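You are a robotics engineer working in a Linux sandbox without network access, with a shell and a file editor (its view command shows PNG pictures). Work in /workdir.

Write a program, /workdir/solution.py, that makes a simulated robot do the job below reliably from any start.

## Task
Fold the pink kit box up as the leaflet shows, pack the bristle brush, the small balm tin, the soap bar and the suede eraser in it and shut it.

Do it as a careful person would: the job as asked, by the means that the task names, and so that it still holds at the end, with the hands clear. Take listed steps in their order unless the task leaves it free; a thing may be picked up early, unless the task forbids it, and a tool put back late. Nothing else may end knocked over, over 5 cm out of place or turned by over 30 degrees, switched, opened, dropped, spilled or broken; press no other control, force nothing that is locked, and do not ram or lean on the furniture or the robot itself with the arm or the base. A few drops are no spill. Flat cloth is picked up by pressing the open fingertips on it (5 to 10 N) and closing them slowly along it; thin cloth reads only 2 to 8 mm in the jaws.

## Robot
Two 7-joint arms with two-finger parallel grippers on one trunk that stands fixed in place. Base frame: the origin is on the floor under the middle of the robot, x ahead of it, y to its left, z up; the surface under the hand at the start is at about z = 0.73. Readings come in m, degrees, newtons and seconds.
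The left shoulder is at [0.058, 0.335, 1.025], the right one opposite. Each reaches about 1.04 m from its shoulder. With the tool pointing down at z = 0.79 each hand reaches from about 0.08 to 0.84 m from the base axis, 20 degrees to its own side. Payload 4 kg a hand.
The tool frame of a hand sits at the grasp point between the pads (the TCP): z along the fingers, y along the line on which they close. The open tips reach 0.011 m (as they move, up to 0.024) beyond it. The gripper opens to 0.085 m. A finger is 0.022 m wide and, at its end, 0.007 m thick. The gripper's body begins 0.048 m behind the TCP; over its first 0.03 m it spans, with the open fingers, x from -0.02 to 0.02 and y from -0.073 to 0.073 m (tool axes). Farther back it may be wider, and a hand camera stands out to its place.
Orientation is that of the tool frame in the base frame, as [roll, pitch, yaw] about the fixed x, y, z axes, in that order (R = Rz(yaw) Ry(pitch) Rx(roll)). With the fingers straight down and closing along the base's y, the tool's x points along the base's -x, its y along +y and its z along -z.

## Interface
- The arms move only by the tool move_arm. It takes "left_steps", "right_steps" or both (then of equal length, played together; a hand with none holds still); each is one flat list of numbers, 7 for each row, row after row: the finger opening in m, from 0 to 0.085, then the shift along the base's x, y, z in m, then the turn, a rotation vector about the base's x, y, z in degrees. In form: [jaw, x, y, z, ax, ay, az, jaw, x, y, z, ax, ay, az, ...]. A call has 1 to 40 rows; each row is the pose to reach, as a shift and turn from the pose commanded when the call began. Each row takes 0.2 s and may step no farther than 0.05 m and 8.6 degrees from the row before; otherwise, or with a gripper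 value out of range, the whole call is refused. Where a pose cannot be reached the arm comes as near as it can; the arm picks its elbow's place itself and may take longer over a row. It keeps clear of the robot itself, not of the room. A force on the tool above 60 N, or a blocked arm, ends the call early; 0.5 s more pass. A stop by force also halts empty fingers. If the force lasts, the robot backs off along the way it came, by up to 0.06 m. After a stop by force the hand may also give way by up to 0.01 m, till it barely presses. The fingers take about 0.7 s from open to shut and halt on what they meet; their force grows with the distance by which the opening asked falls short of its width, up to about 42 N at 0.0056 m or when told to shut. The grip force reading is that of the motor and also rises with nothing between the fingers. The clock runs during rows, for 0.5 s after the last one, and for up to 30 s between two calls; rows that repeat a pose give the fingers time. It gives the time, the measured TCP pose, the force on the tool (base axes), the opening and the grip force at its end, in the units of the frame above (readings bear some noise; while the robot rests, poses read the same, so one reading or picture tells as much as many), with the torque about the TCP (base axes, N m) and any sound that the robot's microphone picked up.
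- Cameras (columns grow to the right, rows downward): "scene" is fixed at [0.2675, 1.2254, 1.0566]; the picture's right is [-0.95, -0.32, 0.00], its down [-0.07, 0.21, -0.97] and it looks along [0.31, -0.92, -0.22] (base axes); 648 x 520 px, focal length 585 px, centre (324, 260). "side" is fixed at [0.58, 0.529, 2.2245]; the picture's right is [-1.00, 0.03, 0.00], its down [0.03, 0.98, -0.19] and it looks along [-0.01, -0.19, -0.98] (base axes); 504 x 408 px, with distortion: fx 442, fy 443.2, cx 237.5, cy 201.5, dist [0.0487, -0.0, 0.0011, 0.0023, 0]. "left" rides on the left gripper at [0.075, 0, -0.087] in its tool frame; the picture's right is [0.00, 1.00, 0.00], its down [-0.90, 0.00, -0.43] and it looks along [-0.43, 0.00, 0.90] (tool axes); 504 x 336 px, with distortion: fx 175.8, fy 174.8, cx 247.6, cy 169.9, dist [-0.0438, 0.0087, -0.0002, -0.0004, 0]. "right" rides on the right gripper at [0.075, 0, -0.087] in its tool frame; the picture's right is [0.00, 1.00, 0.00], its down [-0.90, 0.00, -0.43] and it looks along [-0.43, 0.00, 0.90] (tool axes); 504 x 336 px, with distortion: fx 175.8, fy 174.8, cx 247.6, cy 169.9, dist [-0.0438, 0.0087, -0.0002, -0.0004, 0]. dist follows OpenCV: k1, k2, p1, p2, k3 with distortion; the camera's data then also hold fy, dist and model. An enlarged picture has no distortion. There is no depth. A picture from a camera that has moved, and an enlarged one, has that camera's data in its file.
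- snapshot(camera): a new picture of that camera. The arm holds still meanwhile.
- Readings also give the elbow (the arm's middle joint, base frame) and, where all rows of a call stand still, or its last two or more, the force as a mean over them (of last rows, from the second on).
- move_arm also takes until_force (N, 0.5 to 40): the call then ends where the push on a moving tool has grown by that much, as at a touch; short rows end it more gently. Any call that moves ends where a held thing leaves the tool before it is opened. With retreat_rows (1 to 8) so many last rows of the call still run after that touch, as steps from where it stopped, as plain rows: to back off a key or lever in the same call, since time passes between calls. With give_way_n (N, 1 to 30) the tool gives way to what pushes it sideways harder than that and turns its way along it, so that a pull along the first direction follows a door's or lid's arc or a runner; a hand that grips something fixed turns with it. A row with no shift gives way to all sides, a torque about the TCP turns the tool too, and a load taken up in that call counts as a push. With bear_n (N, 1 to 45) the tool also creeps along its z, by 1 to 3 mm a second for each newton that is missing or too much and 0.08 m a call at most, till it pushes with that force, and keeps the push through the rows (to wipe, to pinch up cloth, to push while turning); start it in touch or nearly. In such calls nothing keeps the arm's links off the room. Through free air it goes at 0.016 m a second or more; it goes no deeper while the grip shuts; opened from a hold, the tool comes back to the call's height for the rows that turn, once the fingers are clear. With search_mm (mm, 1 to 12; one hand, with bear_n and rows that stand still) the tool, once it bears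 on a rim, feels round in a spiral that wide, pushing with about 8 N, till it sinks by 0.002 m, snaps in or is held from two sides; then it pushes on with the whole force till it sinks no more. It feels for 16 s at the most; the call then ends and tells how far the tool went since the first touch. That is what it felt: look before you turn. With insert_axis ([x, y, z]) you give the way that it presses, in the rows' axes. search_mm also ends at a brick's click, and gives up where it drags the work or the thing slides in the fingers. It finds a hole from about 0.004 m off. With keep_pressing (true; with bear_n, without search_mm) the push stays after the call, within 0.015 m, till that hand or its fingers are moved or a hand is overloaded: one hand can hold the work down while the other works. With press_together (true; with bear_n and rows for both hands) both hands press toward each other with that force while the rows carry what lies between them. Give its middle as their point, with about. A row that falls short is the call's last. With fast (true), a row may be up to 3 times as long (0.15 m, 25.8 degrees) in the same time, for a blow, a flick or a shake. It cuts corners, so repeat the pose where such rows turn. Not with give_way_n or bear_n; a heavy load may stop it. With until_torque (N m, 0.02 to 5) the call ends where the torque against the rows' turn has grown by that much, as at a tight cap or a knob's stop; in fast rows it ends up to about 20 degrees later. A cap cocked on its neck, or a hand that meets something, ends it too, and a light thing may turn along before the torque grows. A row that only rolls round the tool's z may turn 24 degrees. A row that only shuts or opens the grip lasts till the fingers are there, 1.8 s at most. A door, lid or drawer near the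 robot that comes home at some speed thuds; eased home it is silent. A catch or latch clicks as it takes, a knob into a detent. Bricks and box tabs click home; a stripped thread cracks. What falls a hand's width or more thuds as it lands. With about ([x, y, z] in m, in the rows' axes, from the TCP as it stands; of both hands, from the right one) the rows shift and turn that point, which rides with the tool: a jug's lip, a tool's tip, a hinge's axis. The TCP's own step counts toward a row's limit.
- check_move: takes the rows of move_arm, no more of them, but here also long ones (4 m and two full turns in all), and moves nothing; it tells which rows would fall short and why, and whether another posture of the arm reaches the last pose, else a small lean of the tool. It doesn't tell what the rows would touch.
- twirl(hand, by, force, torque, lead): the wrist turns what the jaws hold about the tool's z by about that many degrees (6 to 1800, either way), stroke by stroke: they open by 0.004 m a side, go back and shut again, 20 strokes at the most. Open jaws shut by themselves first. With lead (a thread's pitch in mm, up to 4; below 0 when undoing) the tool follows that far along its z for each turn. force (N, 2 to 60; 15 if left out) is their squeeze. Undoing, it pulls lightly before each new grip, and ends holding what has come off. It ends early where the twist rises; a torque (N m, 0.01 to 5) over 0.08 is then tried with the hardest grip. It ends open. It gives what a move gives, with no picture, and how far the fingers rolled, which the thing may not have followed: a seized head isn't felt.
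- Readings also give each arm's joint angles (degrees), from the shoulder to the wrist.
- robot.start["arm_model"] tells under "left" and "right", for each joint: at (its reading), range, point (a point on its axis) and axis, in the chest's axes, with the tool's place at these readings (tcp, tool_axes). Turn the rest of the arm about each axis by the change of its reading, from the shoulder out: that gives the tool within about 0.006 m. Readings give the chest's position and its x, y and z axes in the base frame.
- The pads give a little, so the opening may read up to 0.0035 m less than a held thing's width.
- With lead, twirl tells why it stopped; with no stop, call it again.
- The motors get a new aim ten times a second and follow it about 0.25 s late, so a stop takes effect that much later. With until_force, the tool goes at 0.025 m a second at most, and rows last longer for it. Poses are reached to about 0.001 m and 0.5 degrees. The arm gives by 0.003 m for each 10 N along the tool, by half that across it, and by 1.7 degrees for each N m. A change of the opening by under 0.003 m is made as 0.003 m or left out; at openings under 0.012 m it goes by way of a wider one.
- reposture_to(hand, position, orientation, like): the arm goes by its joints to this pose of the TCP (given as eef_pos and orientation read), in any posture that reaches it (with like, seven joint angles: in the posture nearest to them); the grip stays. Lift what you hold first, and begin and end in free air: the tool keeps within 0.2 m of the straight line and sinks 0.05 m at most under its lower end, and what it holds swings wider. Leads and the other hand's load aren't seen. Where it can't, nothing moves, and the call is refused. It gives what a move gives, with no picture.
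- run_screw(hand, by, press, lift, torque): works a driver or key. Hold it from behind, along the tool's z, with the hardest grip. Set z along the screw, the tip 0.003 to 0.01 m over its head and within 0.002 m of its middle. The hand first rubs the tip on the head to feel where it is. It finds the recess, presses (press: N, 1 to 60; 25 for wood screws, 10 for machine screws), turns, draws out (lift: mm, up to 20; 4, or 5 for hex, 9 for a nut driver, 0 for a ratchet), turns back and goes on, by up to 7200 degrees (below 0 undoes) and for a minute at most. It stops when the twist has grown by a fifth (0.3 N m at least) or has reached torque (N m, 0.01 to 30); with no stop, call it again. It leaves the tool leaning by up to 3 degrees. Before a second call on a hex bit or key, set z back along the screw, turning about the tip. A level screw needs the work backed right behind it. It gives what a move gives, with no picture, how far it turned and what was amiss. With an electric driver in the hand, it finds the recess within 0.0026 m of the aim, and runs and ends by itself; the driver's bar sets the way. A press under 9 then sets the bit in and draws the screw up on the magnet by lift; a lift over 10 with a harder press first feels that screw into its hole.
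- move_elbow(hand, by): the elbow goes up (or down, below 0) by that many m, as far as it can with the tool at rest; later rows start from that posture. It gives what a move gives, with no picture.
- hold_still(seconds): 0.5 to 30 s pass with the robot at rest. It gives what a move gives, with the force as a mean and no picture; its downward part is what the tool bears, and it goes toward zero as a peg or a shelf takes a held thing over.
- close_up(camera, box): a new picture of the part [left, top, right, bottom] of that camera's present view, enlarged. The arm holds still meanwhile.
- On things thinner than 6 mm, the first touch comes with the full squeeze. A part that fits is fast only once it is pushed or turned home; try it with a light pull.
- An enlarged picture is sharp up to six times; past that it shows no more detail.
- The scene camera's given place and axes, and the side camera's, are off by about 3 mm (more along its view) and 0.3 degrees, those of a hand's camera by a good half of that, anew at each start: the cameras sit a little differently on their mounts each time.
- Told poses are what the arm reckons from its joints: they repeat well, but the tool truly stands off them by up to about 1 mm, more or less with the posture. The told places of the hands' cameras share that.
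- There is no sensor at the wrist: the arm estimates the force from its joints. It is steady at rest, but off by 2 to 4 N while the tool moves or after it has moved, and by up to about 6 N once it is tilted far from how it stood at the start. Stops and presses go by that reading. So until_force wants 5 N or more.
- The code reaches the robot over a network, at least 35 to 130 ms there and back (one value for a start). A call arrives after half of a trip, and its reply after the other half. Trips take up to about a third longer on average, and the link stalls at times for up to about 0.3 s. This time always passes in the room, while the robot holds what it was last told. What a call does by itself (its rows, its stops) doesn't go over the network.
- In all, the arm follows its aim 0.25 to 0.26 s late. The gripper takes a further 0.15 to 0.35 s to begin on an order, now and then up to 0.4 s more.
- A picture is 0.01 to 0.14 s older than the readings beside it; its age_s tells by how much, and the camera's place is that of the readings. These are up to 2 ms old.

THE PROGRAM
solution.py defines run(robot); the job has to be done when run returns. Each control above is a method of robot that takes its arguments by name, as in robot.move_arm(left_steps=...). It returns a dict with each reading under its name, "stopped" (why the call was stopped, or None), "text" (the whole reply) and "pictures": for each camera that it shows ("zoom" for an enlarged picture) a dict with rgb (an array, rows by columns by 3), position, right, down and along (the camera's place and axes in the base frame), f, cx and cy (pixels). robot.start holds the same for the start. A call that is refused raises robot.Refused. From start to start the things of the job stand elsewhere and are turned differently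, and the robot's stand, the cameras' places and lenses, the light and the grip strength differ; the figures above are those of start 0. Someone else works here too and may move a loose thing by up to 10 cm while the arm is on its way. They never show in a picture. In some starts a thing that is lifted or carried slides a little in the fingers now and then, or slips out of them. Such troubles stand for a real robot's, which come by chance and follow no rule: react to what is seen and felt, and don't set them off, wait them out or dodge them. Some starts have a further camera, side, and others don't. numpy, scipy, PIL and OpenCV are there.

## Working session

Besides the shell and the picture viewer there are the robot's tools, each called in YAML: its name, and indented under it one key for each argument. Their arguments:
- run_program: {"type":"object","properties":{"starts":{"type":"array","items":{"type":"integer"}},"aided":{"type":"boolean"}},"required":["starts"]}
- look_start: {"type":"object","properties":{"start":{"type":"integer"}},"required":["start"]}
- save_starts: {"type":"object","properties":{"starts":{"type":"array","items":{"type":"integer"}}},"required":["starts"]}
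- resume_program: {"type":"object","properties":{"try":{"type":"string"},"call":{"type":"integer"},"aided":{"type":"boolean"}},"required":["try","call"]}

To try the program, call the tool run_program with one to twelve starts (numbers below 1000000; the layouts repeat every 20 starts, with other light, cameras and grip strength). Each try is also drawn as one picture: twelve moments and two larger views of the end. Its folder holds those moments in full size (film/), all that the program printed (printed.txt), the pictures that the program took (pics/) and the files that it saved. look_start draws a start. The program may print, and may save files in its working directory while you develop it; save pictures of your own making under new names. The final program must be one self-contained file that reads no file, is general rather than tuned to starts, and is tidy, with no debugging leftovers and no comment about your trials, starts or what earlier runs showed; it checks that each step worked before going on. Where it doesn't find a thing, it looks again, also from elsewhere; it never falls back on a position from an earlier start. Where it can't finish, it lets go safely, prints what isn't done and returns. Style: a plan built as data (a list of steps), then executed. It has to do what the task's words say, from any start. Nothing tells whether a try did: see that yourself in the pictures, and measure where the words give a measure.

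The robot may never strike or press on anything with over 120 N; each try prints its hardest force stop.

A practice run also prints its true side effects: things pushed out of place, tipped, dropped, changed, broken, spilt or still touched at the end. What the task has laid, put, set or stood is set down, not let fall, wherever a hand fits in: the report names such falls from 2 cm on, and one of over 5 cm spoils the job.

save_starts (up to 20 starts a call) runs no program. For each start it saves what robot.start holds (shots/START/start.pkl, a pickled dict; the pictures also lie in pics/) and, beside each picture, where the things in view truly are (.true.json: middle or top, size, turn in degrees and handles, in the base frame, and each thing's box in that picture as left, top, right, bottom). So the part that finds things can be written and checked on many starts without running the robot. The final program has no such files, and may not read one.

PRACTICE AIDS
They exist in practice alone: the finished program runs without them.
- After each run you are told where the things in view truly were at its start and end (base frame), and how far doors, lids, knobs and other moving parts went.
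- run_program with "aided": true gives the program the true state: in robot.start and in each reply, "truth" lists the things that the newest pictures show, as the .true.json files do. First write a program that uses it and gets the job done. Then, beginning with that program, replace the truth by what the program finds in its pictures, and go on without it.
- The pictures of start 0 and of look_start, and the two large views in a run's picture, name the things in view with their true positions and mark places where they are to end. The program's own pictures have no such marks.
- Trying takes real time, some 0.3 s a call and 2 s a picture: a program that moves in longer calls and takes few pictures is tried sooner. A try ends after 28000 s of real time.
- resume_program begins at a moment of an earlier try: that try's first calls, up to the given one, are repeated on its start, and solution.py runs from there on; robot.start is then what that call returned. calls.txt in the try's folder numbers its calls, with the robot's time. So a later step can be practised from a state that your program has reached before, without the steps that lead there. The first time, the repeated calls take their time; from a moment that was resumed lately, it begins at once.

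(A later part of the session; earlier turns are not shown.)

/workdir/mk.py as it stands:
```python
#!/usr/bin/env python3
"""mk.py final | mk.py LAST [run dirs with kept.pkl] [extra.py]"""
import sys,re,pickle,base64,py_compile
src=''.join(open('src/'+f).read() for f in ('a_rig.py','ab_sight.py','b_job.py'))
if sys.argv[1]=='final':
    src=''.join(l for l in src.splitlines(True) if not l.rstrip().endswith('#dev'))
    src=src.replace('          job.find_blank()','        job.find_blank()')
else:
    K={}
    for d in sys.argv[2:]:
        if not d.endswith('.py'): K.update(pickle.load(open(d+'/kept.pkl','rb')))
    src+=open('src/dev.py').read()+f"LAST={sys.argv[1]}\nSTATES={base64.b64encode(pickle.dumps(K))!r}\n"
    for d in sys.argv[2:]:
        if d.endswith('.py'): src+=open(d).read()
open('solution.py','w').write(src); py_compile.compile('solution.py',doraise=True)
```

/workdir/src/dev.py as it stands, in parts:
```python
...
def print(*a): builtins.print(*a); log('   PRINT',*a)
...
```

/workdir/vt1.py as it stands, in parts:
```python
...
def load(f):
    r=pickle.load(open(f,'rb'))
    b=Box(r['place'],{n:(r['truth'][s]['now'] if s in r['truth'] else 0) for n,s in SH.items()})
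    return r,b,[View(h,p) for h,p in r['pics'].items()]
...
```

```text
truly, at the end (base frame, m): pink kit box middle [0.382, 0.108, 0.731], turned -90.0 degrees; bristle brush middle [0.413, 0.142, 0.743], turned -89.0 degrees; pink kit box inside top [0.384, 0.108, 0.733], turned -90.0 degrees; small balm tin middle [0.358, 0.145, 0.742], turned -91.0 degrees; soap bar middle [0.362, 0.066, 0.742], turned -89.0 degrees; suede eraser middle [0.415, 0.062, 0.741], turned -90.0 degrees; pink kit box left lid wing middle [0.384, 0.196, 0.758], turned to 87.8 degrees (shut 90.0, open 0.0); pink kit box left back ear middle [0.455, 0.173, 0.756], turned to 89.6 degrees (shut 90.0, open 0.0); pink kit box right lid wing middle [0.386, 0.021, 0.758], turned to 87.8 degrees (shut 90.0, open 0.0); pink kit box right back ear middle [0.456, 0.045, 0.756], turned to 89.6 degrees (shut 90.0, open 0.0); pink kit box left side middle [0.382, 0.2, 0.756], turned to 89.5 degrees (shut 90.0, open 0.0); pink kit box lid middle [0.387, 0.108, 0.777], turned to 92.6 degrees (shut 90.0, open 0.0); pink kit box right side middle [0.383, 0.017, 0.756], turned to 89.5 degrees (shut 90.0, open 0.0); pink kit box back wall middle [0.459, 0.109, 0.756], turned to 90.0 degrees (shut 90.0, open 0.0); pink kit box wall top middle [0.309, 0.108, 0.781], turned to 86.1 degrees (shut 90.0, open 0.0); pink kit box left front ear middle [0.308, 0.17, 0.756], turned to 89.6 degrees (shut 90.0, open 0.0)
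truly, parts that move: pink kit box front wall turns from 90 (shut) to 0 (open) degrees: -0 at the start, -0.1 to 90.7 on the way, 89.4 at the end; pink kit box wall top turns from 90 (shut) to 0 (open) degrees: -0 at the start, -0 to 87.6 on the way, 86.1 at the end; pink kit box left side turns from 90 (shut) to 0 (open) degrees: 0 at the start, 0 to 137 on the way, 89.5 at the end; pink kit box back wall turns from 90 (shut) to 0 (open) degrees: -0 at the start, -1.3 to 90.6 on the way, 90 at the end; pink kit box right side turns from 90 (shut) to 0 (open) degrees: 0 at the start, 0 to 136.7 on the way, 89.5 at the end; pink kit box inner wall turns from 90 (shut) to 0 (open) degrees: 0 at the start, 0 to 136.5 on the way, 93 at the end; pink kit box left front ear turns from 90 (shut) to 0 (open) degrees: -0 at the start, -4.3 to 171.6 on the way, 89.6 at the end; pink kit box right front ear turns from 90 (shut) to 0 (open) degrees: -0 at the start, -4 to 171.9 on the way, 89.6 at the end
The box is folded, packed and shut.

start 226: the program ran to its end; ended at 694 s after 348 calls; force stops 0; side effects: none; picture: runs/089_start226/film.png
truly, at the start (base frame, m): pink kit box middle [0.485, 0.055, 0.731], turned -90.0 degrees; bristle brush middle [0.555, -0.26, 0.749], turned -90.0 degrees; pink kit box inside top [0.487, 0.055, 0.733], turned -90.0 degrees; small balm tin middle [0.48, -0.195, 0.748], turned -90.0 degrees; soap bar middle [0.475, -0.288, 0.748], turned -86.0 degrees; suede eraser middle [0.402, -0.23, 0.747], turned -95.0 degrees; goods board middle [0.48, -0.24, 0.734], turned -90.0 degrees; pink kit box front wall middle [0.384, 0.055, 0.731], turned to -0.0 degrees (shut 90.0, open 0.0); pink kit box wall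 top middle [0.356, 0.055, 0.731], turned to -0.0 degrees (shut 90.0, open 0.0); pink kit box inner wall middle [0.329, 0.055, 0.731], turned to 0.0 degrees (shut 90.0, open 0.0); pink kit box right front ear middle [0.383, -0.061, 0.731], turned to -0.0 degrees (shut 90.0, open 0.0); pink kit box right side middle [0.485, -0.061, 0.731], turned to 0.0 degrees (shut 90.0, open 0.0); pink kit box left front ear middle [0.383, 0.171, 0.731], turned to -0.0 degrees (shut 90.0, open 0.0); pink kit box left side middle [0.485, 0.171, 0.731], turned to 0.0 degrees (shut 90.0, open 0.0); pink kit box back wall middle [0.587, 0.055, 0.731], turned to -0.0 degrees (shut 90.0, open 0.0); pink kit box right back ear middle [0.586, -0.061, 0.731], turned to 0.0 degrees (shut 90.0, open 0.0)
truly, at the end (base frame, m): pink kit box middle [0.403, 0.054, 0.731], turned -90.0 degrees; bristle brush middle [0.434, 0.087, 0.743], turned -90.0 degrees; pink kit box inside top [0.404, 0.054, 0.733], turned -90.0 degrees; small balm tin middle [0.381, 0.092, 0.742], turned -90.0 degrees; soap bar middle [0.382, 0.012, 0.742], turned -90.0 degrees; suede eraser middle [0.435, 0.007, 0.741], turned -90.0 degrees; pink kit box left lid wing middle [0.542, 0.153, 0.836], turned to 46.9 degrees (shut 90.0, open 0.0); pink kit box right lid wing middle [0.541, -0.047, 0.836], turned to 46.2 degrees (shut 90.0, open 0.0); pink kit box lid flap middle [0.57, 0.053, 0.898], turned to 90.8 degrees (shut 90.0, open 0.0); pink kit box lid middle [0.552, 0.053, 0.826], turned to 18.1 degrees (shut 90.0, open 0.0); pink kit box right back ear middle [0.475, -0.011, 0.757], turned to 90.2 degrees (shut 90.0, open 0.0); pink kit box left back ear middle [0.475, 0.118, 0.757], turned to 92.5 degrees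 (shut 90.0, open 0.0); pink kit box right side middle [0.402, -0.038, 0.756], turned to 88.8 degrees (shut 90.0, open 0.0); pink kit box left side middle [0.403, 0.146, 0.756], turned to 88.8 degrees (shut 90.0, open 0.0); pink kit box wall top middle [0.329, 0.054, 0.781], turned to 82.1 degrees (shut 90.0, open 0.0); pink kit box back wall middle [0.498, 0.054, 0.748], turned to 41.9 degrees (shut 90.0, open 0.0)
truly, parts that move: pink kit box front wall turns from 90 (shut) to 0 (open) degrees: -0 at the start, -0.1 to 90.8 on the way, 89.5 at the end; pink kit box wall top turns from 90 (shut) to 0 (open) degrees: -0 at the start, -0 to 88.5 on the way, 82.1 at the end; pink kit box inner wall turns from 90 (shut) to 0 (open) degrees: 0 at the start, 0 to 134.9 on the way, 97 at the end; pink kit box right front ear turns from 90 (shut) to 0 (open) degrees: -0 at the start, -2 to 171.7 on the way, 89.8 at the end; pink kit box right side turns from 90 (shut) to 0 (open) degrees: 0 at the start, 0 to 135.6 on the way, 88.8 at the end; pink kit box left front ear turns from 90 (shut) to 0 (open) degrees: -0 at the start, -4.8 to 172 on the way, 89.8 at the end; pink kit box left side turns from 90 (shut) to 0 (open) degrees: 0 at the start, 0 to 137.2 on the way, 88.8 at the end; pink kit box back wall turns from 90 (shut) to 0 (open) degrees: -0 at the start, -1.5 to 90.6 on the way, 41.9 at the end
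lower the lid with its wings inside: out of reach
lower the lid with its wings inside: the back wall stands at 39 degrees, the lid stands at 20 degrees
lower the lid with its wings inside: out of reach
lower the lid with its wings inside: the back wall stands at 40 degrees, the lid stands at 20 degrees
lower the lid with its wings inside: out of reach
lower the lid with its wings inside: the back wall stands at 41 degrees, the lid stands at 19 degrees
lower the lid with its wings inside: out of reach
lower the lid with its wings inside: the back wall stands at 40 degrees, the lid stands at 21 degrees
Stopped: the back wall stands at 40 degrees, the lid stands at 21 degrees. Not done: lower the lid with its wings inside; shut the lid with its flap tucked in; press the front wall home.

start 227: the program ran to its end; ended at 625 s after 341 calls; force stops 0; side effects: none; picture: runs/089_start227/film.png
truly, at the start (base frame, m): pink kit box middle [0.567, 0.167, 0.731], turned -91.0 degrees; bristle brush middle [0.605, -0.16, 0.749], turned -90.0 degrees; pink kit box inside top [0.569, 0.167, 0.733], turned -91.0 degrees; small balm tin middle [0.53, -0.095, 0.748], turned -90.0 degrees; soap bar middle [0.525, -0.188, 0.748], turned -86.0 degrees; suede eraser middle [0.452, -0.13, 0.747], turned -95.0 degrees; goods board middle [0.53, -0.14, 0.734], turned -90.0 degrees; pink kit box left front ear middle [0.467, 0.285, 0.731], turned to -0.0 degrees (shut 90.0, open 0.0); pink kit box front wall middle [0.466, 0.168, 0.731], turned to -0.0 degrees (shut 90.0, open 0.0); pink kit box left side middle [0.569, 0.283, 0.731], turned to 0.0 degrees (shut 90.0, open 0.0); pink kit box wall top middle [0.438, 0.169, 0.731], turned to -0.0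 degrees (shut 90.0, open 0.0); pink kit box inner wall middle [0.411, 0.169, 0.731], turned to 0.0 degrees (shut 90.0, open 0.0); pink kit box right side middle [0.566, 0.051, 0.731], turned to 0.0 degrees (shut 90.0, open 0.0); pink kit box right front ear middle [0.463, 0.052, 0.731], turned to -0.0 degrees (shut 90.0, open 0.0); pink kit box left back ear middle [0.67, 0.282, 0.731], turned to 0.0 degrees (shut 90.0, open 0.0); pink kit box right back ear middle [0.667, 0.05, 0.731], turned to 0.0 degrees (shut 90.0, open 0.0)
truly, at the end (base frame, m): pink kit box middle [0.441, 0.169, 0.731], turned -91.0 degrees; pink kit box inside top [0.442, 0.169, 0.733], turned -91.0 degrees; small balm tin middle [0.415, 0.208, 0.742], turned -91.0 degrees; soap bar middle [0.418, 0.129, 0.742], turned -90.0 degrees; suede eraser middle [0.47, 0.117, 0.741], turned -91.0 degrees; pink kit box right lid wing middle [0.442, 0.082, 0.758], turned to 87.8 degrees (shut 90.0, open 0.0); pink kit box right back ear middle [0.512, 0.104, 0.756], turned to 92.1 degrees (shut 90.0, open 0.0); pink kit box left lid wing middle [0.444, 0.257, 0.758], turned to 87.8 degrees (shut 90.0, open 0.0); pink kit box left back ear middle [0.514, 0.233, 0.756], turned to 92.1 degrees (shut 90.0, open 0.0); pink kit box right side middle [0.439, 0.078, 0.756], turned to 89.6 degrees (shut 90.0, open 0.0); pink kit box left side middle [0.442, 0.261, 0.756], turned to 89.6 degrees (shut 90.0, open 0.0); pink kit box lid middle [0.445, 0.169, 0.777], turned to 92.2 degrees (shut 90.0, open 0.0); pink kit box back wall middle [0.517, 0.168, 0.756], turned to 90.4 degrees (shut 90.0, open 0.0); pink kit box wall top middle [0.367, 0.17, 0.781], turned to 86.4 degrees (shut 90.0, open 0.0); pink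 kit box right front ear middle [0.366, 0.108, 0.756], turned to 89.6 degrees (shut 90.0, open 0.0); pink kit box left front ear middle [0.368, 0.233, 0.756], turned to 89.6 degrees (shut 90.0, open 0.0)
truly, parts that move: pink kit box left front ear turns from 90 (shut) to 0 (open) degrees: -0 at the start, -2.9 to 172 on the way, 89.6 at the end; pink kit box front wall turns from 90 (shut) to 0 (open) degrees: -0 at the start, -0.1 to 90.7 on the way, 89.4 at the end; pink kit box left side turns from 90 (shut) to 0 (open) degrees: 0 at the start, 0 to 136.1 on the way, 89.6 at the end; pink kit box wall top turns from 90 (shut) to 0 (open) degrees: -0 at the start, -0 to 89.3 on the way, 86.4 at the end; pink kit box inner wall turns from 90 (shut) to 0 (open) degrees: 0 at the start, 0 to 139.5 on the way, 92.7 at the end; pink kit box right side turns from 90 (shut) to 0 (open) degrees: 0 at the start, 0 to 137.1 on the way, 89.6 at the end; pink kit box right front ear turns from 90 (shut) to 0 (open) degrees: -0 at the start, -4.3 to 172 on the way, 89.6 at the end; pink kit box left back ear turns from 90 (shut) to 0 (open) degrees: 0 at the start, -2.8 to 172 on the way, 92.1 at the end
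The box is folded, packed and shut.

start 228: the program ran to its end; ended at 657 s after 339 calls; force stops 0; side effects: none; picture: runs/089_start228/film.png
truly, at the start (base frame, m): pink kit box middle [0.504, 0.113, 0.731], turned -87.0 degrees; bristle brush middle [0.555, -0.21, 0.749], turned -90.0 degrees; pink kit box inside top [0.505, 0.113, 0.733], turned -87.0 degrees; small balm tin middle [0.48, -0.145, 0.748], turned -90.0 degrees; soap bar middle [0.475, -0.238, 0.748], turned -86.0 degrees; suede eraser middle [0.402, -0.18, 0.747], turned -95.0 degrees; pink kit box left side middle [0.498, 0.229, 0.731], turned to 0.0 degrees (shut 90.0, open 0.0); pink kit box left back ear middle [0.599, 0.233, 0.731], turned to 0.0 degrees (shut 90.0, open 0.0); pink kit box back wall middle [0.605, 0.117, 0.731], turned to -0.0 degrees (shut 90.0, open 0.0); pink kit box left front ear middle [0.396, 0.224, 0.731], turned to -0.0 degrees (shut 90.0, open 0.0); pink kit box front wall middle [0.402, 0.108, 0.731], turned to -0.0 degrees (shut 90.0, open 0.0); pink kit box wall top middle [0.375, 0.107, 0.731], turned to -0.0 degrees (shut 90.0, open 0.0); pink kit box inner wall middle [0.347, 0.105, 0.731], turned to 0.0 degrees (shut 90.0, open 0.0); pink kit box right side middle [0.509, -0.003, 0.731], turned to 0.0 degrees (shut 90.0, open 0.0); pink kit box left lid wing middle [0.699, 0.228, 0.731], turned to 0.0 degrees (shut 90.0, open 0.0); pink kit box lid middle [0.701, 0.122, 0.731], turned to 0.0 degrees (shut 90.0, open 0.0)
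truly, at the end (base frame, m): pink kit box middle [0.426, 0.104, 0.731], turned -88.0 degrees; bristle brush middle [0.457, 0.138, 0.743], turned -88.0 degrees; pink kit box inside top [0.428, 0.104, 0.733], turned -88.0 degrees; small balm tin middle [0.401, 0.138, 0.742], turned -91.0 degrees; soap bar middle [0.408, 0.061, 0.742], turned -87.0 degrees; suede eraser middle [0.461, 0.06, 0.741], turned -87.0 degrees; pink kit box left lid wing middle [0.425, 0.192, 0.758], turned to 87.8 degrees (shut 90.0, open 0.0); pink kit box right lid wing middle [0.433, 0.016, 0.758], turned to 87.8 degrees (shut 90.0, open 0.0); pink kit box right back ear middle [0.502, 0.043, 0.756], turned to 90.8 degrees (shut 90.0, open 0.0); pink kit box left back ear middle [0.497, 0.171, 0.756], turned to 90.9 degrees (shut 90.0, open 0.0); pink kit box left side middle [0.423, 0.195, 0.756], turned to 89.5 degrees (shut 90.0, open 0.0); pink kit box right side middle [0.43, 0.012, 0.756], turned to 89.5 degrees (shut 90.0, open 0.0); pink kit box lid middle [0.431, 0.104, 0.777], turned to 92.3 degrees (shut 90.0, open 0.0); pink kit box back wall middle [0.503, 0.107, 0.756], turned to 90.3 degrees (shut 90.0, open 0.0); pink kit box wall top middle [0.353, 0.101, 0.781], turned to 85.8 degrees (shut 90.0, open 0.0); pink kit box left front ear middle [0.351, 0.163, 0.756], turned to 89.6 degrees (shut 90.0, open 0.0)
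truly, parts that move: pink kit box left side turns from 90 (shut) to 0 (open) degrees: 0 at the start, 0 to 137.3 on the way, 89.5 at the end; pink kit box left back ear turns from 90 (shut) to 0 (open) degrees: 0 at the start, -4.9 to 172 on the way, 90.9 at the end; pink kit box back wall turns from 90 (shut) to 0 (open) degrees: -0 at the start, -1.9 to 90.6 on the way, 90.3 at the end; pink kit box left front ear turns from 90 (shut) to 0 (open) degrees: -0 at the start, -4.9 to 171.4 on the way, 89.6 at the end; pink kit box front wall turns from 90 (shut) to 0 (open) degrees: -0 at the start, -0.1 to 90.8 on the way, 89.4 at the end; pink kit box wall top turns from 90 (shut) to 0 (open) degrees: -0 at the start, -0 to 88.9 on the way, 85.8 at the end; pink kit box inner wall turns from 90 (shut) to 0 (open) degrees: 0 at the start, 0 to 136.5 on the way, 93.3 at the end; pink kit box right side turns from 90 (shut) to 0 (open) degrees: 0 at the start, 0 to 137.1 on the way, 89.5 at the end
The box is folded, packed and shut.

start 229: the program ran to its end; ended at 309 s after 138 calls; force stops 0; side effects: none; picture: runs/089_start229/film.png
truly, at the start (base frame, m): pink kit box middle [0.561, 0.262, 0.731], turned -92.0 degrees; bristle brush middle [0.605, -0.06, 0.749], turned -90.0 degrees; pink kit box inside top [0.563, 0.262, 0.733], turned -92.0 degrees; small balm tin middle [0.53, 0.005, 0.748], turned -90.0 degrees; soap bar middle [0.525, -0.088, 0.748], turned -86.0 degrees; suede eraser middle [0.452, -0.03, 0.747], turned -95.0 degrees; goods board middle [0.53, -0.04, 0.734], turned -90.0 degrees; pink kit box front wall middle [0.46, 0.266, 0.731], turned to -0.0 degrees (shut 90.0, open 0.0); pink kit box wall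 top middle [0.432, 0.267, 0.731], turned to -0.0 degrees (shut 90.0, open 0.0); pink kit box right front ear middle [0.455, 0.15, 0.731], turned to -0.0 degrees (shut 90.0, open 0.0); pink kit box inner wall middle [0.405, 0.268, 0.731], turned to 0.0 degrees (shut 90.0, open 0.0); pink kit box right side middle [0.557, 0.146, 0.731], turned to 0.0 degrees (shut 90.0, open 0.0); pink kit box left front ear middle [0.463, 0.382, 0.731], turned to -0.0 degrees (shut 90.0, open 0.0); pink kit box left side middle [0.565, 0.378, 0.731], turned to 0.0 degrees (shut 90.0, open 0.0); pink kit box back wall middle [0.663, 0.259, 0.731], turned to -0.0 degrees (shut 90.0, open 0.0); pink kit box right back ear middle [0.658, 0.143, 0.731], turned to 0.0 degrees (shut 90.0, open 0.0)
truly, at the end (base frame, m): pink kit box middle [0.564, 0.273, 0.732], turned -91.0 degrees; bristle brush middle [0.605, -0.06, 0.749], turned -90.0 degrees; pink kit box inside top [0.566, 0.273, 0.733], turned -91.0 degrees; small balm tin middle [0.53, 0.005, 0.748], turned -90.0 degrees; soap bar middle [0.525, -0.088, 0.748], turned -86.0 degrees; suede eraser middle [0.452, -0.03, 0.747], turned -95.0 degrees; pink kit box left back ear middle [0.644, 0.346, 0.764], turned to 78.8 degrees (shut 90.0, open 0.0); pink kit box right back ear middle [0.642, 0.197, 0.764], turned to 77.3 degrees (shut 90.0, open 0.0); pink kit box right side middle [0.562, 0.173, 0.755], turned to 70.5 degrees (shut 90.0, open 0.0); pink kit box left side middle [0.566, 0.372, 0.755], turned to 70.3 degrees (shut 90.0, open 0.0); pink kit box right front ear middle [0.489, 0.202, 0.764], turned to 88.3 degrees (shut 90.0, open 0.0); pink kit box left front ear middle [0.491, 0.346, 0.764], turned to 88.6 degrees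 (shut 90.0, open 0.0); pink kit box back wall middle [0.665, 0.271, 0.731], turned to -0.0 degrees (shut 90.0, open 0.0); pink kit box inner wall middle [0.429, 0.275, 0.784], turned to 24.5 degrees (shut 90.0, open 0.0); pink kit box left lid wing middle [0.766, 0.375, 0.732], turned to 0.1 degrees (shut 90.0, open 0.0); pink kit box right lid wing middle [0.762, 0.163, 0.732], turned to 0.0 degrees (shut 90.0, open 0.0)
truly, parts that move: pink kit box front wall turns from 90 (shut) to 0 (open) degrees: -0 at the start, -0.1 to 78.6 on the way, 34.5 at the end; pink kit box wall top turns from 90 (shut) to 0 (open) degrees: -0 at the start, -0 to 9.5 on the way, 1.1 at the end; pink kit box right front ear turns from 90 (shut) to 0 (open) degrees: -0 at the start, -5 to 172 on the way, 88.3 at the end; pink kit box inner wall turns from 90 (shut) to 0 (open) degrees: 0 at the start, 0 to 55.4 on the way, 24.5 at the end; pink kit box right side turns from 90 (shut) to 0 (open) degrees: 0 at the start, 0 to 137.4 on the way, 70.5 at the end; pink kit box left front ear turns from 90 (shut) to 0 (open) degrees: -0 at the start, -3.6 to 171.9 on the way, 88.6 at the end; pink kit box left side turns from 90 (shut) to 0 (open) degrees: 0 at the start, 0 to 136.6 on the way, 70.3 at the end; pink kit box back wall turns from 90 (shut) to 0 (open) degrees: -0 at the start, -0 to 0.4 on the way, -0 at the end
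roll the front wall over the ears and lock it: out of reach
roll the front wall over the ears and lock it: the front wall stands at 35 degrees, the wall top stands at 3 degrees, the inner wall stands at 23 degrees, the left side stands at 71 degrees, the right side stands at 71 degrees
roll the front wall over the ears and lock it: out of reach
roll the front wall over the ears and lock it: the front wall stands at 35 degrees, the wall top stands at 6 degrees, the inner wall stands at 19 degrees, the left side stands at 71 degrees, the right side stands at 71 degrees
roll the front wall over the ears and lock it: out of reach
roll the front wall over the ears and lock it: the front wall stands at 35 degrees, the wall top stands at 9 degrees, the inner wall stands at 16 degrees, the left side stands at 72 degrees, the right side stands at 71 degrees
roll the front wall over the ears and lock it: out of reach
roll the front wall over the ears and lock it: the front wall stands at 34 degrees, the wall top stands at 11 degrees, the inner wall stands at 16 degrees, the left side stands at 72 degrees, the right side stands at 71 degrees
Stopped: the front wall stands at 34 degrees, the wall top stands at 11 degrees, the inner wall stands at 16 degrees, the left side stands at 72 degrees, the right side stands at 71 degrees. Not done: roll the front wall over the ears and lock it; draw the tray near; tuck the back ears in; lift the lid's far edge; raise the back wall; fold the lid's right wing; fold the lid's left wing; fold the lid's flap; pack the bristle brush; pack the small balm tin; pack the soap bar; pack the suede eraser; lower the lid with its wings inside; shut the lid with its flap tucked in; press the front wall home.
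```

```bash
cd /workdir && ./mk.py 99
```

```text
(no output)
```

run_program:
  starts: [226,229,223]
  aided: true

```text
start 226: the program ran to its end; ended at 695 s after 353 calls; force stops 0; side effects: none; picture: runs/090_start226/film.png
truly, at the start (base frame, m): pink kit box middle [0.485, 0.055, 0.731], turned -90.0 degrees; bristle brush middle [0.555, -0.26, 0.749], turned -90.0 degrees; pink kit box inside top [0.487, 0.055, 0.733], turned -90.0 degrees; small balm tin middle [0.48, -0.195, 0.748], turned -90.0 degrees; soap bar middle [0.475, -0.288, 0.748], turned -86.0 degrees; suede eraser middle [0.402, -0.23, 0.747], turned -95.0 degrees; goods board middle [0.48, -0.24, 0.734], turned -90.0 degrees; pink kit box front wall middle [0.384, 0.055, 0.731], turned to -0.0 degrees (shut 90.0, open 0.0); pink kit box wall top middle [0.356, 0.055, 0.731], turned to -0.0 degrees (shut 90.0, open 0.0); pink kit box inner wall middle [0.329, 0.055, 0.731], turned to 0.0 degrees (shut 90.0, open 0.0); pink kit box right front ear middle [0.383, -0.061, 0.731], turned to -0.0 degrees (shut 90.0, open 0.0); pink kit box right side middle [0.485, -0.061, 0.731], turned to 0.0 degrees (shut 90.0, open 0.0); pink kit box left front ear middle [0.383, 0.171, 0.731], turned to -0.0 degrees (shut 90.0, open 0.0); pink kit box left side middle [0.485, 0.171, 0.731], turned to 0.0 degrees (shut 90.0, open 0.0); pink kit box back wall middle [0.587, 0.055, 0.731], turned to -0.0 degrees (shut 90.0, open 0.0); pink kit box right back ear middle [0.586, -0.061, 0.731], turned to 0.0 degrees (shut 90.0, open 0.0)
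truly, at the end (base frame, m): pink kit box middle [0.399, 0.053, 0.731], turned -90.0 degrees; bristle brush middle [0.43, 0.086, 0.743], turned -90.0 degrees; pink kit box inside top [0.4, 0.053, 0.733], turned -90.0 degrees; small balm tin middle [0.377, 0.09, 0.742], turned -90.0 degrees; soap bar middle [0.378, 0.012, 0.742], turned -90.0 degrees; suede eraser middle [0.431, 0.007, 0.741], turned -90.0 degrees; pink kit box left lid wing middle [0.538, 0.153, 0.836], turned to 45.6 degrees (shut 90.0, open 0.0); pink kit box right lid wing middle [0.537, -0.047, 0.836], turned to 47.0 degrees (shut 90.0, open 0.0); pink kit box lid flap middle [0.566, 0.053, 0.898], turned to 90.6 degrees (shut 90.0, open 0.0); pink kit box lid middle [0.548, 0.053, 0.826], turned to 18.1 degrees (shut 90.0, open 0.0); pink kit box left back ear middle [0.471, 0.117, 0.757], turned to 92.6 degrees (shut 90.0, open 0.0); pink kit box right back ear middle [0.472, -0.012, 0.757], turned to 90.4 degrees (shut 90.0, open 0.0); pink kit box left side middle [0.399, 0.145, 0.756], turned to 88.8 degrees (shut 90.0, open 0.0); pink kit box right side middle [0.399, -0.039, 0.756], turned to 88.8 degrees (shut 90.0, open 0.0); pink kit box back wall middle [0.494, 0.053, 0.748], turned to 41.9 degrees (shut 90.0, open 0.0); pink kit box wall top middle [0.325, 0.053, 0.781], turned to 82.8 degrees (shut 90.0, open 0.0)
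truly, parts that move: pink kit box front wall turns from 90 (shut) to 0 (open) degrees: -0 at the start, -0.1 to 90.7 on the way, 89.5 at the end; pink kit box wall top turns from 90 (shut) to 0 (open) degrees: -0 at the start, -0 to 88.6 on the way, 82.8 at the end; pink kit box inner wall turns from 90 (shut) to 0 (open) degrees: 0 at the start, 0 to 137 on the way, 96.3 at the end; pink kit box right front ear turns from 90 (shut) to 0 (open) degrees: -0 at the start, -4.4 to 171.5 on the way, 89.7 at the end; pink kit box right side turns from 90 (shut) to 0 (open) degrees: 0 at the start, 0 to 137.1 on the way, 88.8 at the end; pink kit box left front ear turns from 90 (shut) to 0 (open) degrees: -0 at the start, -5 to 171.3 on the way, 89.8 at the end; pink kit box left side turns from 90 (shut) to 0 (open) degrees: 0 at the start, 0 to 137.4 on the way, 88.8 at the end; pink kit box back wall turns from 90 (shut) to 0 (open) degrees: -0 at the start, -1.5 to 90.6 on the way, 41.9 at the end
lower the lid with its wings inside: out of reach
lower the lid with its wings inside: the back wall stands at 40 degrees, the lid stands at 19 degrees
lower the lid with its wings inside: out of reach
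lower the lid with its wings inside: the back wall stands at 41 degrees, the lid stands at 19 degrees
lower the lid with its wings inside: out of reach
lower the lid with its wings inside: the back wall stands at 40 degrees, the lid stands at 20 degrees
lower the lid with its wings inside: out of reach
lower the lid with its wings inside: the back wall stands at 41 degrees, the lid stands at 19 degrees
Stopped: the back wall stands at 41 degrees, the lid stands at 19 degrees. Not done: lower the lid with its wings inside; shut the lid with its flap tucked in; press the front wall home.

start 229: the program ran to its end; ended at 315 s after 137 calls; force stops 0; side effects: none; picture: runs/090_start229/film.png
truly, at the start (base frame, m): pink kit box middle [0.561, 0.262, 0.731], turned -92.0 degrees; bristle brush middle [0.605, -0.06, 0.749], turned -90.0 degrees; pink kit box inside top [0.563, 0.262, 0.733], turned -92.0 degrees; small balm tin middle [0.53, 0.005, 0.748], turned -90.0 degrees; soap bar middle [0.525, -0.088, 0.748], turned -86.0 degrees; suede eraser middle [0.452, -0.03, 0.747], turned -95.0 degrees; goods board middle [0.53, -0.04, 0.734], turned -90.0 degrees; pink kit box front wall middle [0.46, 0.266, 0.731], turned to -0.0 degrees (shut 90.0, open 0.0); pink kit box wall top middle [0.432, 0.267, 0.731], turned to -0.0 degrees (shut 90.0, open 0.0); pink kit box right front ear middle [0.455, 0.15, 0.731], turned to -0.0 degrees (shut 90.0, open 0.0); pink kit box inner wall middle [0.405, 0.268, 0.731], turned to 0.0 degrees (shut 90.0, open 0.0); pink kit box right side middle [0.557, 0.146, 0.731], turned to 0.0 degrees (shut 90.0, open 0.0); pink kit box left front ear middle [0.463, 0.382, 0.731], turned to -0.0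 degrees (shut 90.0, open 0.0); pink kit box left side middle [0.565, 0.378, 0.731], turned to 0.0 degrees (shut 90.0, open 0.0); pink kit box back wall middle [0.663, 0.259, 0.731], turned to -0.0 degrees (shut 90.0, open 0.0); pink kit box right back ear middle [0.658, 0.143, 0.731], turned to 0.0 degrees (shut 90.0, open 0.0)
truly, at the end (base frame, m): pink kit box middle [0.566, 0.273, 0.732], turned -91.0 degrees; bristle brush middle [0.605, -0.06, 0.749], turned -90.0 degrees; pink kit box inside top [0.568, 0.273, 0.733], turned -91.0 degrees; small balm tin middle [0.53, 0.005, 0.748], turned -90.0 degrees; soap bar middle [0.525, -0.088, 0.748], turned -86.0 degrees; suede eraser middle [0.452, -0.03, 0.747], turned -95.0 degrees; pink kit box left back ear middle [0.645, 0.346, 0.764], turned to 80.2 degrees (shut 90.0, open 0.0); pink kit box right back ear middle [0.64, 0.198, 0.764], turned to 84.2 degrees (shut 90.0, open 0.0); pink kit box left side middle [0.568, 0.373, 0.755], turned to 70.2 degrees (shut 90.0, open 0.0); pink kit box right side middle [0.564, 0.174, 0.755], turned to 70.6 degrees (shut 90.0, open 0.0); pink kit box right front ear middle [0.492, 0.203, 0.764], turned to 91.6 degrees (shut 90.0, open 0.0); pink kit box left front ear middle [0.493, 0.347, 0.764], turned to 88.2 degrees (shut 90.0, open 0.0); pink kit box back wall middle [0.667, 0.272, 0.732], turned to 0.0 degrees (shut 90.0, open 0.0); pink kit box inner wall middle [0.432, 0.276, 0.785], turned to 22.8 degrees (shut 90.0, open 0.0); pink kit box left lid wing middle [0.768, 0.375, 0.732], turned to 0.1 degrees (shut 90.0, open 0.0); pink kit box right lid wing middle [0.764, 0.164, 0.732], turned to 0.0 degrees (shut 90.0, open 0.0)
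truly, parts that move: pink kit box front wall turns from 90 (shut) to 0 (open) degrees: -0 at the start, -0.1 to 80.6 on the way, 35.6 at the end; pink kit box wall top turns from 90 (shut) to 0 (open) degrees: -0 at the start, -0 to 9.7 on the way, 1.1 at the end; pink kit box right front ear turns from 90 (shut) to 0 (open) degrees: -0 at the start, -4.7 to 171.5 on the way, 91.6 at the end; pink kit box inner wall turns from 90 (shut) to 0 (open) degrees: 0 at the start, 0 to 51.7 on the way, 22.8 at the end; pink kit box right side turns from 90 (shut) to 0 (open) degrees: 0 at the start, 0 to 137.2 on the way, 70.6 at the end; pink kit box left front ear turns from 90 (shut) to 0 (open) degrees: -0 at the start, -3.3 to 172 on the way, 88.2 at the end; pink kit box left side turns from 90 (shut) to 0 (open) degrees: 0 at the start, 0 to 136.4 on the way, 70.2 at the end; pink kit box back wall turns from 90 (shut) to 0 (open) degrees: -0 at the start, -0 to 0.1 on the way, 0 at the end
roll the front wall over the ears and lock it: out of reach
roll the front wall over the ears and lock it: the front wall stands at 38 degrees, the wall top stands at -2 degrees, the inner wall stands at 25 degrees, the left side stands at 72 degrees, the right side stands at 72 degrees
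roll the front wall over the ears and lock it: out of reach
roll the front wall over the ears and lock it: the front wall stands at 37 degrees, the wall top stands at 3 degrees, the inner wall stands at 21 degrees, the left side stands at 71 degrees, the right side stands at 71 degrees
roll the front wall over the ears and lock it: out of reach
roll the front wall over the ears and lock it: the front wall stands at 36 degrees, the wall top stands at 4 degrees, the inner wall stands at 19 degrees, the left side stands at 71 degrees, the right side stands at 71 degrees
roll the front wall over the ears and lock it: out of reach
roll the front wall over the ears and lock it: the front wall stands at 36 degrees, the wall top stands at 6 degrees, the inner wall stands at 17 degrees, the left side stands at 71 degrees, the right side stands at 71 degrees
Stopped: the front wall stands at 36 degrees, the wall top stands at 6 degrees, the inner wall stands at 17 degrees, the left side stands at 71 degrees, the right side stands at 71 degrees. Not done: roll the front wall over the ears and lock it; draw the tray near; tuck the back ears in; lift the lid's far edge; raise the back wall; fold the lid's right wing; fold the lid's left wing; fold the lid's flap; pack the bristle brush; pack the small balm tin; pack the soap bar; pack the suede eraser; lower the lid with its wings inside; shut the lid with its flap tucked in; press the front wall home.

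start 223: the program ran to its end; ended at 640 s after 357 calls; force stops 0; side effects: none; picture: runs/090_start223/film.png
truly, at the start (base frame, m): pink kit box middle [0.502, 0.123, 0.731], turned -90.0 degrees; bristle brush middle [0.555, -0.21, 0.749], turned -90.0 degrees; pink kit box inside top [0.503, 0.123, 0.733], turned -90.0 degrees; small balm tin middle [0.48, -0.145, 0.748], turned -90.0 degrees; soap bar middle [0.475, -0.238, 0.748], turned -86.0 degrees; suede eraser middle [0.402, -0.18, 0.747], turned -95.0 degrees; goods board middle [0.48, -0.19, 0.734], turned -90.0 degrees; pink kit box front wall middle [0.4, 0.122, 0.731], turned to -0.0 degrees (shut 90.0, open 0.0); pink kit box right side middle [0.502, 0.007, 0.731], turned to 0.0 degrees (shut 90.0, open 0.0); pink kit box right front ear middle [0.4, 0.006, 0.731], turned to -0.0 degrees (shut 90.0, open 0.0); pink kit box wall top middle [0.373, 0.122, 0.731], turned to -0.0 degrees (shut 90.0, open 0.0); pink kit box inner wall middle [0.345, 0.122, 0.731], turned to 0.0 degrees (shut 90.0, open 0.0); pink kit box back wall middle [0.603, 0.123, 0.731], turned to -0.0 degrees (shut 90.0, open 0.0); pink kit box right back ear middle [0.603, 0.007, 0.731], turned to 0.0 degrees (shut 90.0, open 0.0); pink kit box left side middle [0.501, 0.239, 0.731], turned to 0.0 degrees (shut 90.0, open 0.0); pink kit box left front ear middle [0.399, 0.238, 0.731], turned to -0.0 degrees (shut 90.0, open 0.0)
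truly, at the end (base frame, m): pink kit box middle [0.416, 0.123, 0.731], turned -91.0 degrees; bristle brush middle [0.448, 0.156, 0.743], turned -91.0 degrees; pink kit box inside top [0.418, 0.123, 0.733], turned -91.0 degrees; small balm tin middle [0.394, 0.161, 0.742], turned -92.0 degrees; soap bar middle [0.395, 0.084, 0.742], turned -91.0 degrees; suede eraser middle [0.447, 0.077, 0.741], turned -91.0 degrees; pink kit box right lid wing middle [0.418, 0.036, 0.758], turned to 87.8 degrees (shut 90.0, open 0.0); pink kit box left lid wing middle [0.421, 0.211, 0.758], turned to 87.8 degrees (shut 90.0, open 0.0); pink kit box right back ear middle [0.489, 0.058, 0.756], turned to 89.8 degrees (shut 90.0, open 0.0); pink kit box left back ear middle [0.491, 0.186, 0.756], turned to 89.8 degrees (shut 90.0, open 0.0); pink kit box lid middle [0.421, 0.123, 0.777], turned to 92.3 degrees (shut 90.0, open 0.0); pink kit box right side middle [0.415, 0.032, 0.756], turned to 89.5 degrees (shut 90.0, open 0.0); pink kit box left side middle [0.418, 0.215, 0.756], turned to 89.5 degrees (shut 90.0, open 0.0); pink kit box back wall middle [0.493, 0.122, 0.756], turned to 90.2 degrees (shut 90.0, open 0.0); pink kit box wall top middle [0.343, 0.125, 0.781], turned to 86.9 degrees (shut 90.0, open 0.0); pink kit box right front ear middle [0.342, 0.062, 0.756], turned to 89.6 degrees (shut 90.0, open 0.0)
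truly, parts that move: pink kit box front wall turns from 90 (shut) to 0 (open) degrees: -0 at the start, -0.1 to 90.7 on the way, 89.4 at the end; pink kit box right side turns from 90 (shut) to 0 (open) degrees: 0 at the start, 0 to 136.8 on the way, 89.5 at the end; pink kit box right front ear turns from 90 (shut) to 0 (open) degrees: -0 at the start, -4 to 171.7 on the way, 89.6 at the end; pink kit box wall top turns from 90 (shut) to 0 (open) degrees: -0 at the start, -0 to 88.3 on the way, 86.9 at the end; pink kit box inner wall turns from 90 (shut) to 0 (open) degrees: 0 at the start, 0 to 134.7 on the way, 92.2 at the end; pink kit box back wall turns from 90 (shut) to 0 (open) degrees: -0 at the start, -1.4 to 90.6 on the way, 90.2 at the end; pink kit box right back ear turns from 90 (shut) to 0 (open) degrees: 0 at the start, -4 to 172 on the way, 89.8 at the end; pink kit box left side turns from 90 (shut) to 0 (open) degrees: 0 at the start, 0 to 137.4 on the way, 89.5 at the end
pack the soap bar: stopped in row 9 (right hand): the held thing left the tool; the commanded pose is now the measured one
The box is folded, packed and shut.
```

```bash
cd /workdir && grep -E "==|REPOS|RESYNC" runs/090_start226/log.txt | sed -E 's/ m0\.[0-9]+ .* J / J /' | cut -c1-150; grep -A9 -m1 guide runs/090_start226/log.txt | sed 's/sL.*box/box/' | cut -c1-260; echo; grep -E "==|REPOS|RESYNC" runs/090_start229/log.txt | sed -E 's/ m0\.[0-9]+ .* J / J /' | cut -c1-150;  grep -A8 -m1 "ears:" runs/090_start229/log.txt | sed 's/sL.*box/box/'| cut -c1-260
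```

```text
[9] == flat  t=22 [484.6  56.1   0.1] J l68,75,40 r63,118,16
[25] == raise_side right t=51 [484.9  56.4   0.1] J l48,75,75 r34,120,16
[42] == raise_side left t=76 [485.5  55.3   0. ] J l41,78,47 r22,107,34
[60] == fold_ears right t=111 [485.4  55.9  -0. ] J l48,75,74 r30,130,17
[78] == fold_ears left t=147 [485.6  55.4   0.1] J l33,87,45 r23,106,33
[95] == lift_front  t=176 [484.9  55.9   0.2] J l51,76,45 r10,108,15
   RESYNC right [-0.3 -0.1 -3.6]
[121] == lock_front  t=237 [480.8  54.9  -0.4] J l27,74,48 r12,113,56
[130] == draw_near  t=254 [400.8  55.2  -0.2] J l29,74,38 r56,115,15
[149] == tuck_back_ears  t=281 [401.2  55.5  -0.2] J l44,82,66 r37,123,24
[163] == lift_lid_edge  t=305 [400.3  53.7   0.8] J l65,77,35 r13,108,33
   REPOSTURE right [27.3, 20.5, -0.3, 89.1, -15.1, 64.1, -111.1] [ 0.3 -0.2 -0.5 -0.2 -0.  -0.3]
[179] == raise_back  t=333 [403.9  53.3   0.2] J l64,103,40 r-14,114,36
[199] == fold_wing right t=363 [403.9  53.4   0.2] J l57,78,65 r51,112,16
[220] == fold_wing left t=394 [403.7  53.2   0.2] J l54,82,42 r38,109,28
[236] == fold_flap  t=425 [403.5  53.2   0.3] J l64,78,36 r16,109,29
[249] == pack bristle brush t=450 [403.7  53.    0.3] J l64,79,34 r39,131,20
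[264] == pack small balm tin t=482 [403.4  53.2   0.3] J l64,80,34 r30,103,23
[281] == pack soap bar t=510 [400.3  52.3  -0.2] J l64,80,33 r29,119,28
[296] == pack suede eraser t=537 [400.6  52.6  -0.2] J l63,80,32 r24,112,32
[311] == lower_lid  t=574 [400.1  52.9  -0.1] J l54,79,33 r32,134,95
[324] == lower_lid  t=612 [400.   53.   -0.1] J l54,79,34 r42,134,95
[337] == lower_lid  t=650 [399.5  53.3   0. ] J l55,78,35 r44,134,96
[351] == lower_lid  t=688 [398.7  53.3   0.1] J l55,78,36 r41,133,95
[302] guide: beL=93 beR=89 top=83 bw=28 lid?=7 wL?=46 wR?=47 flap?=91 box 401,52,0 |r z53 e-1,1,6 F-3,0,15 J l50,-14,70,-78 r-11,62,32,56
[304] up: beL?=93 beR?=89 top=83 bw?=28 lid=40 wL=46 wR=47 flap=91 box 401,52,0 |l z145 e0,-1,0 F-0,0,-1 |r z53 e-0,1,6 F-3,0,15
   NOTE 306 right hand out of reach, : row 15 (row 15: joint 4 at its end (1 is at the shoulder); short by 0.01 m and 7.0 degrees)
   PRINT lower the lid with its wings inside: out of reach
[311] == lower_lid  t=574 [400.1  52.9  -0.1] m0.87 bw=40/41 lid=19/17 wL=45/46 wR=47/47 err [-0.   0.6  0.1] J l54,79,33 r32,134,95
   PRINT lower the lid with its wings inside: the back wall stands at 40 degrees, the lid stands at 19 degrees
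[315] guide: beL?=93 beR=90 top=83 bw?=41 lid?=17 wL=46 wR?=47 flap=91 box 400,52,0 |r z52 e-0,0,6 F-2,-2,15 J l43,-33,64,-79 r-66,85,73,40
[317] up: beL?=93 beR?=90 top=83 bw?=41 lid=40 wL=46 wR=47 flap=91 box 400,52,0 |l z144 e-0,-0,-0 F1,0,-0 |r z52 e-0,0,6 F-3,-2,15
   NOTE 319 right hand out of reach, : row 15 (row 15: joint 4 at its end (1 is at the shoulder); short by 0.01 m and 7.0 degrees)
   PRINT lower the lid with its wings inside: out of reach

[9] == flat  t=22 [561.3 263.4  -2. ] J l70,71,32 r66,128,22
[25] == raise_side right t=47 [563.2 264.4  -1.4] J l54,62,49 r61,135,18
[43] == raise_side left t=73 [564.5 265.1  -1.2] J l44,62,33 r42,127,24
[60] == fold_ears right t=108 [564.8 265.1  -1.2] J l57,62,50 r57,140,17
[79] == fold_ears left t=143 [565.4 265.9  -1.2] J l34,72,33 r44,127,25
[98] == lift_front  t=175 [566.8 266.3  -1.6] J l61,62,33 r40,127,16
[107] == lock_front  t=204 [566.9 266.5  -1.4] J l53,62,33 r73,129,29
[116] == lock_front  t=238 [566.2 269.2  -1.3] J l53,62,33 r74,130,35
[125] == lock_front  t=272 [565.9 272.   -1.2] J l52,62,32 r76,132,40
[135] == lock_front  t=307 [566.7 274.6  -1. ] J l53,63,31 r78,133,43
[101] ears: box 566,266,-1 |l z37 e3,-1,9 F1,0,12
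   NOTE 102 right hand out of reach, : row 3 (row 3: the arm would meet the other arm; short by 0.012 m and 0.0 degrees)
   PRINT roll the front wall over the ears and lock it: out of reach
[107] == lock_front  t=204 [566.9 266.5  -1.4] m0.98 fw=38/37 top=-2/1 in=25/23 sL=72/70 sR=72/71 err [ 0.5  0.8 -0. ] J l53,62,33 r73,129,29
   PRINT roll the front wall over the ears and lock it: the front wall stands at 38 degrees, the wall top stands at -2 degrees, the inner wall stands at 25 degrees, the left side stands at 72 degrees, the right side stands at 72 degrees
[110] ears: box 566,268,-1 |l z38 e3,-1,9 F-2,-0,13
   NOTE 111 right hand out of reach, : row 3 (row 3: the arm would meet the other arm; short by 0.013 m and 0.0 degrees)
   PRINT roll the front wall over the ears and lock it: out of reach
[116] == lock_front  t=238 [566.2 269.2  -1.3] m0.98 fw=37/36 top=3/1 in=21/23 sL=71/70 sR=71/71 err [ 0.3  0.9 -0.1] J l53,62,33 r74,130,35
```

```bash
cd /workdir && for d in runs/*_start{109,129,149,169,229}; do [ -f $d/log.txt ] && echo $d $(grep -E "== (flat|lock_front)" $d/log.txt | head -2 | sed -E 's/ m0\.[0-9]+ .* J / J /' | cut -c1-90); done; ls shots | tr '\n' ' '; python3 - <<'E'
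import pickle,glob,numpy as np
np.set_printoptions(precision=3,suppress=True,linewidth=200)
for f in sorted(glob.glob('/workdir/shots/*/start.pkl'),key=lambda f:int(f.split('/')[-2])):
    s=pickle.load(open(f,'rb'))
    print(f.split('/')[-2],np.array(s['chest position']),np.round(s['left_joint angles']).astype(int),np.array(s['left_elbow']),np.round(s['right_joint angles']).astype(int),np.array(s['right_elbow']))
print(s['arm_model']['left'])
E
```

```text
runs/061_start109 [11] == flat t=23 [560.7 261.7 -1.6] m0.96 err [-0.8 -0.8 0.4] [170] == lock_front t=317 [569.8 268.3 -1. ] m0.97 fw=51/51 top=39/36 in=94/71 sL=76/76
runs/064_start109 [11] == flat t=22 [560.7 261.8 -1.7] m0.96 err [-0.8 -0.6 0.4] [120] == lock_front t=228 [576. 268.1 -0.8] m0.98 fw=89/89 top=90/85 in=90/94 sL=90/89
runs/074_start129 [11] == flat t=22 [560.9 261.7 -2.3] J l68,168,36 r74,136,21 [134] == lock_front t=259 [563.9 267.4 -2.7] J l36,69,21 r36,124,31
runs/076_start129 [9] == flat t=24 [560. 262.3 -2.2] J l66,81,19 r70,125,31 [121] == lock_front t=243 [567.8 265.1 -3.2] J l35,68,22 r36,124,41
runs/081_start149 [9] == flat t=22 [560.9 262.1 -1.9] J l64,85,14 r69,126,30 [122] == lock_front t=235 [565.2 268. -2.4] J l36,73,16 r36,124,40
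runs/082_start169 [9] == flat t=23 [560.6 262.5 -2. ] J l66,80,20 r67,128,23 [138] == lock_front t=268 [567.2 267. -1.9] J l35,68,23 r36,123,32
runs/090_start229 [9] == flat t=22 [561.3 263.4 -2. ] J l70,71,32 r66,128,22 [107] == lock_front t=204 [566.9 266.5 -1.4] J l53,62,33 r73,129,29
0 1 10 11 112 12 13 132 14 15 16 17 18 19 2 3 4 5 52 6 7 8 9 0 [-0.     0.     1.025] [-18  24 -42  90  17  72 153] [0.219 0.388 1.41 ] [-19  30 -54  81  24  81 144] [ 0.251 -0.403  1.393]
1 [ 0.    -0.     1.025] [  0  30 -34  78  17  76 146] [0.269 0.336 1.39 ] [-11  32 -49  81  24  78 142] [ 0.274 -0.381  1.384]
2 [ 0.    -0.     1.025] [-14  21 -37  83  13  80 157] [0.204 0.373 1.418] [ -5  34 -43  82  24  73 140] [ 0.293 -0.356  1.374]
3 [0.    0.    1.025] [  2  31 -29  84  16  69 147] [0.276 0.33  1.386] [  29   26   51   88  -20   75 -156] [ 0.23  -0.245  1.4  ]
4 [ 0.    -0.     1.025] [  3  29 -28  81  14  73 149] [0.264 0.327 1.393] [-29  40 -60  80  34  79 149] [ 0.287 -0.467  1.352]
5 [-0.     0.     1.025] [ 14  20 -22  80   7  82 144] [0.197 0.303 1.422] [  21   43   64   75  -38   84 -140] [ 0.336 -0.233  1.327]
6 [0.    0.    1.025] [  8  34 -31  71  17  79 142] [0.293 0.303 1.374] [  39   33   83   91  -33   85 -134] [ 0.251 -0.191  1.373]
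7 [ 0.    -0.     1.025] [-12  26 -36  90  16  69 152] [0.235 0.372 1.405] [-16  32 -49  89  25  71 142] [ 0.269 -0.397  1.384]
8 [ 0.    -0.     1.025] [  5  30 -28  75  14  78 148] [0.266 0.318 1.392] [-28  34 -59  82  29  80 149] [ 0.259 -0.447  1.377]
9 [-0.    -0.     1.025] [  27   28   47   91  -21   71 -156] [0.241 0.244 1.395] [  3  22 -37  83  13  80 140] [ 0.211 -0.329  1.418]
10 [-0.     0.     1.025] [ -9  26 -36  87  16  72 151] [0.24  0.365 1.404] [-28  43 -63  80  38  79 145] [ 0.305 -0.472  1.337]
11 [0.    0.    1.025] [-22  32 -56  90  27  73 142] [0.26  0.419 1.384] [-24  27 -54  88  22  76 148] [ 0.228 -0.413  1.401]
12 [ 0.    -0.     1.025] [ -2  31 -36  80  18  74 145] [0.275 0.344 1.386] [-36  39 -64  84  36  79 150] [ 0.269 -0.49   1.354]
13 [0.    0.    1.025] [ -6  28 -34  87  16  70 149] [0.255 0.357 1.397] [-27  42 -62  79  37  80 146] [ 0.305 -0.466  1.339]
14 [0.    0.    1.025] [ 23  29 -18  85  10  68 137] [0.248 0.255 1.394] [-41  36 -83  88  35  87 138] [ 0.234 -0.496  1.371]
15 [-0.    -0.     1.025] [ -5  32 -45  75  22  81 142] [0.278 0.357 1.383] [-26  33 -67  81  30  86 140] [ 0.257 -0.434  1.382]
16 [-0.    -0.     1.025] [-13  27 -46  79  19  82 148] [0.243 0.381 1.4  ] [-20  29 -50  90  23  72 146] [ 0.245 -0.405  1.395]
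17 [0.    0.    1.025] [ -6  25 -33  80  14  79 152] [0.232 0.354 1.408] [-26  33 -67  81  30  86 140] [ 0.257 -0.434  1.382]
18 [-0.     0.     1.025] [  7  21 -30  85  11  77 142] [0.206 0.319 1.419] [-35  39 -65  82  36  82 150] [ 0.27  -0.487  1.354]
19 [-0.    -0.     1.025] [  0  18 -36  87  11  78 144] [0.189 0.338 1.425] [-14  33 -50  87  26  72 141] [ 0.275 -0.394  1.381]
52 [0.    0.    1.025] [ -2  31 -40  74  19  82 144] [0.271 0.346 1.389] [-21  36 -54  81  29  77 146] [ 0.286 -0.425  1.367]
112 [-0.     0.     1.025] [  0  23 -43  83  16  80 137] [0.222 0.338 1.413] [-39  39 -82  92  39  84 134] [ 0.257 -0.502  1.355]
132 [-0.    -0.     1.025] [  4  33 -30  81  17  70 144] [0.289 0.32  1.378] [  35   28   64   83  -25   84 -151] [ 0.228 -0.222  1.395]
{'at': [3.99, 33.39, -30.24, 81.13, 17.18, 70.03, 144.03], 'range': [[-175.0, 175.0], [-126.0, 126.0], [-175.0, 175.0], [2.0, 145.0], [-175.0, 175.0], [-117.0, 117.0], [-175.0, 175.0]], 'point': [[0.06, 0.33, -0.1284], [0.0604, 0.3354, 0.0], [0.1763, 0.3337, 0.1757], [0.2888, 0.3203, 0.3531], [0.4443, 0.2, 0.2838], [0.5248, 0.1414, 0.2476], [0.5248, 0.1412, 0.0802]], 'axis': [[0.0, 0.0, -1.0], [0.0696, 0.9976, 0.0], [0.549, -0.0383, 0.835], [0.4796, 0.8326, -0.2771], [0.761, -0.5519, -0.3411], [0.5872, 0.8094, 0.0005], [0.0006, 0.0002, -1.0]], 'slides': [False, False, False, False, False, False, False], 'tcp': [0.5249, 0.1413, -0.0619], 'tool_axes': [[-1.0, -0.0002, -0.0006], [-0.0002, 1.0, 0.0002], [0.0006, 0.0002, -1.0]]}
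```

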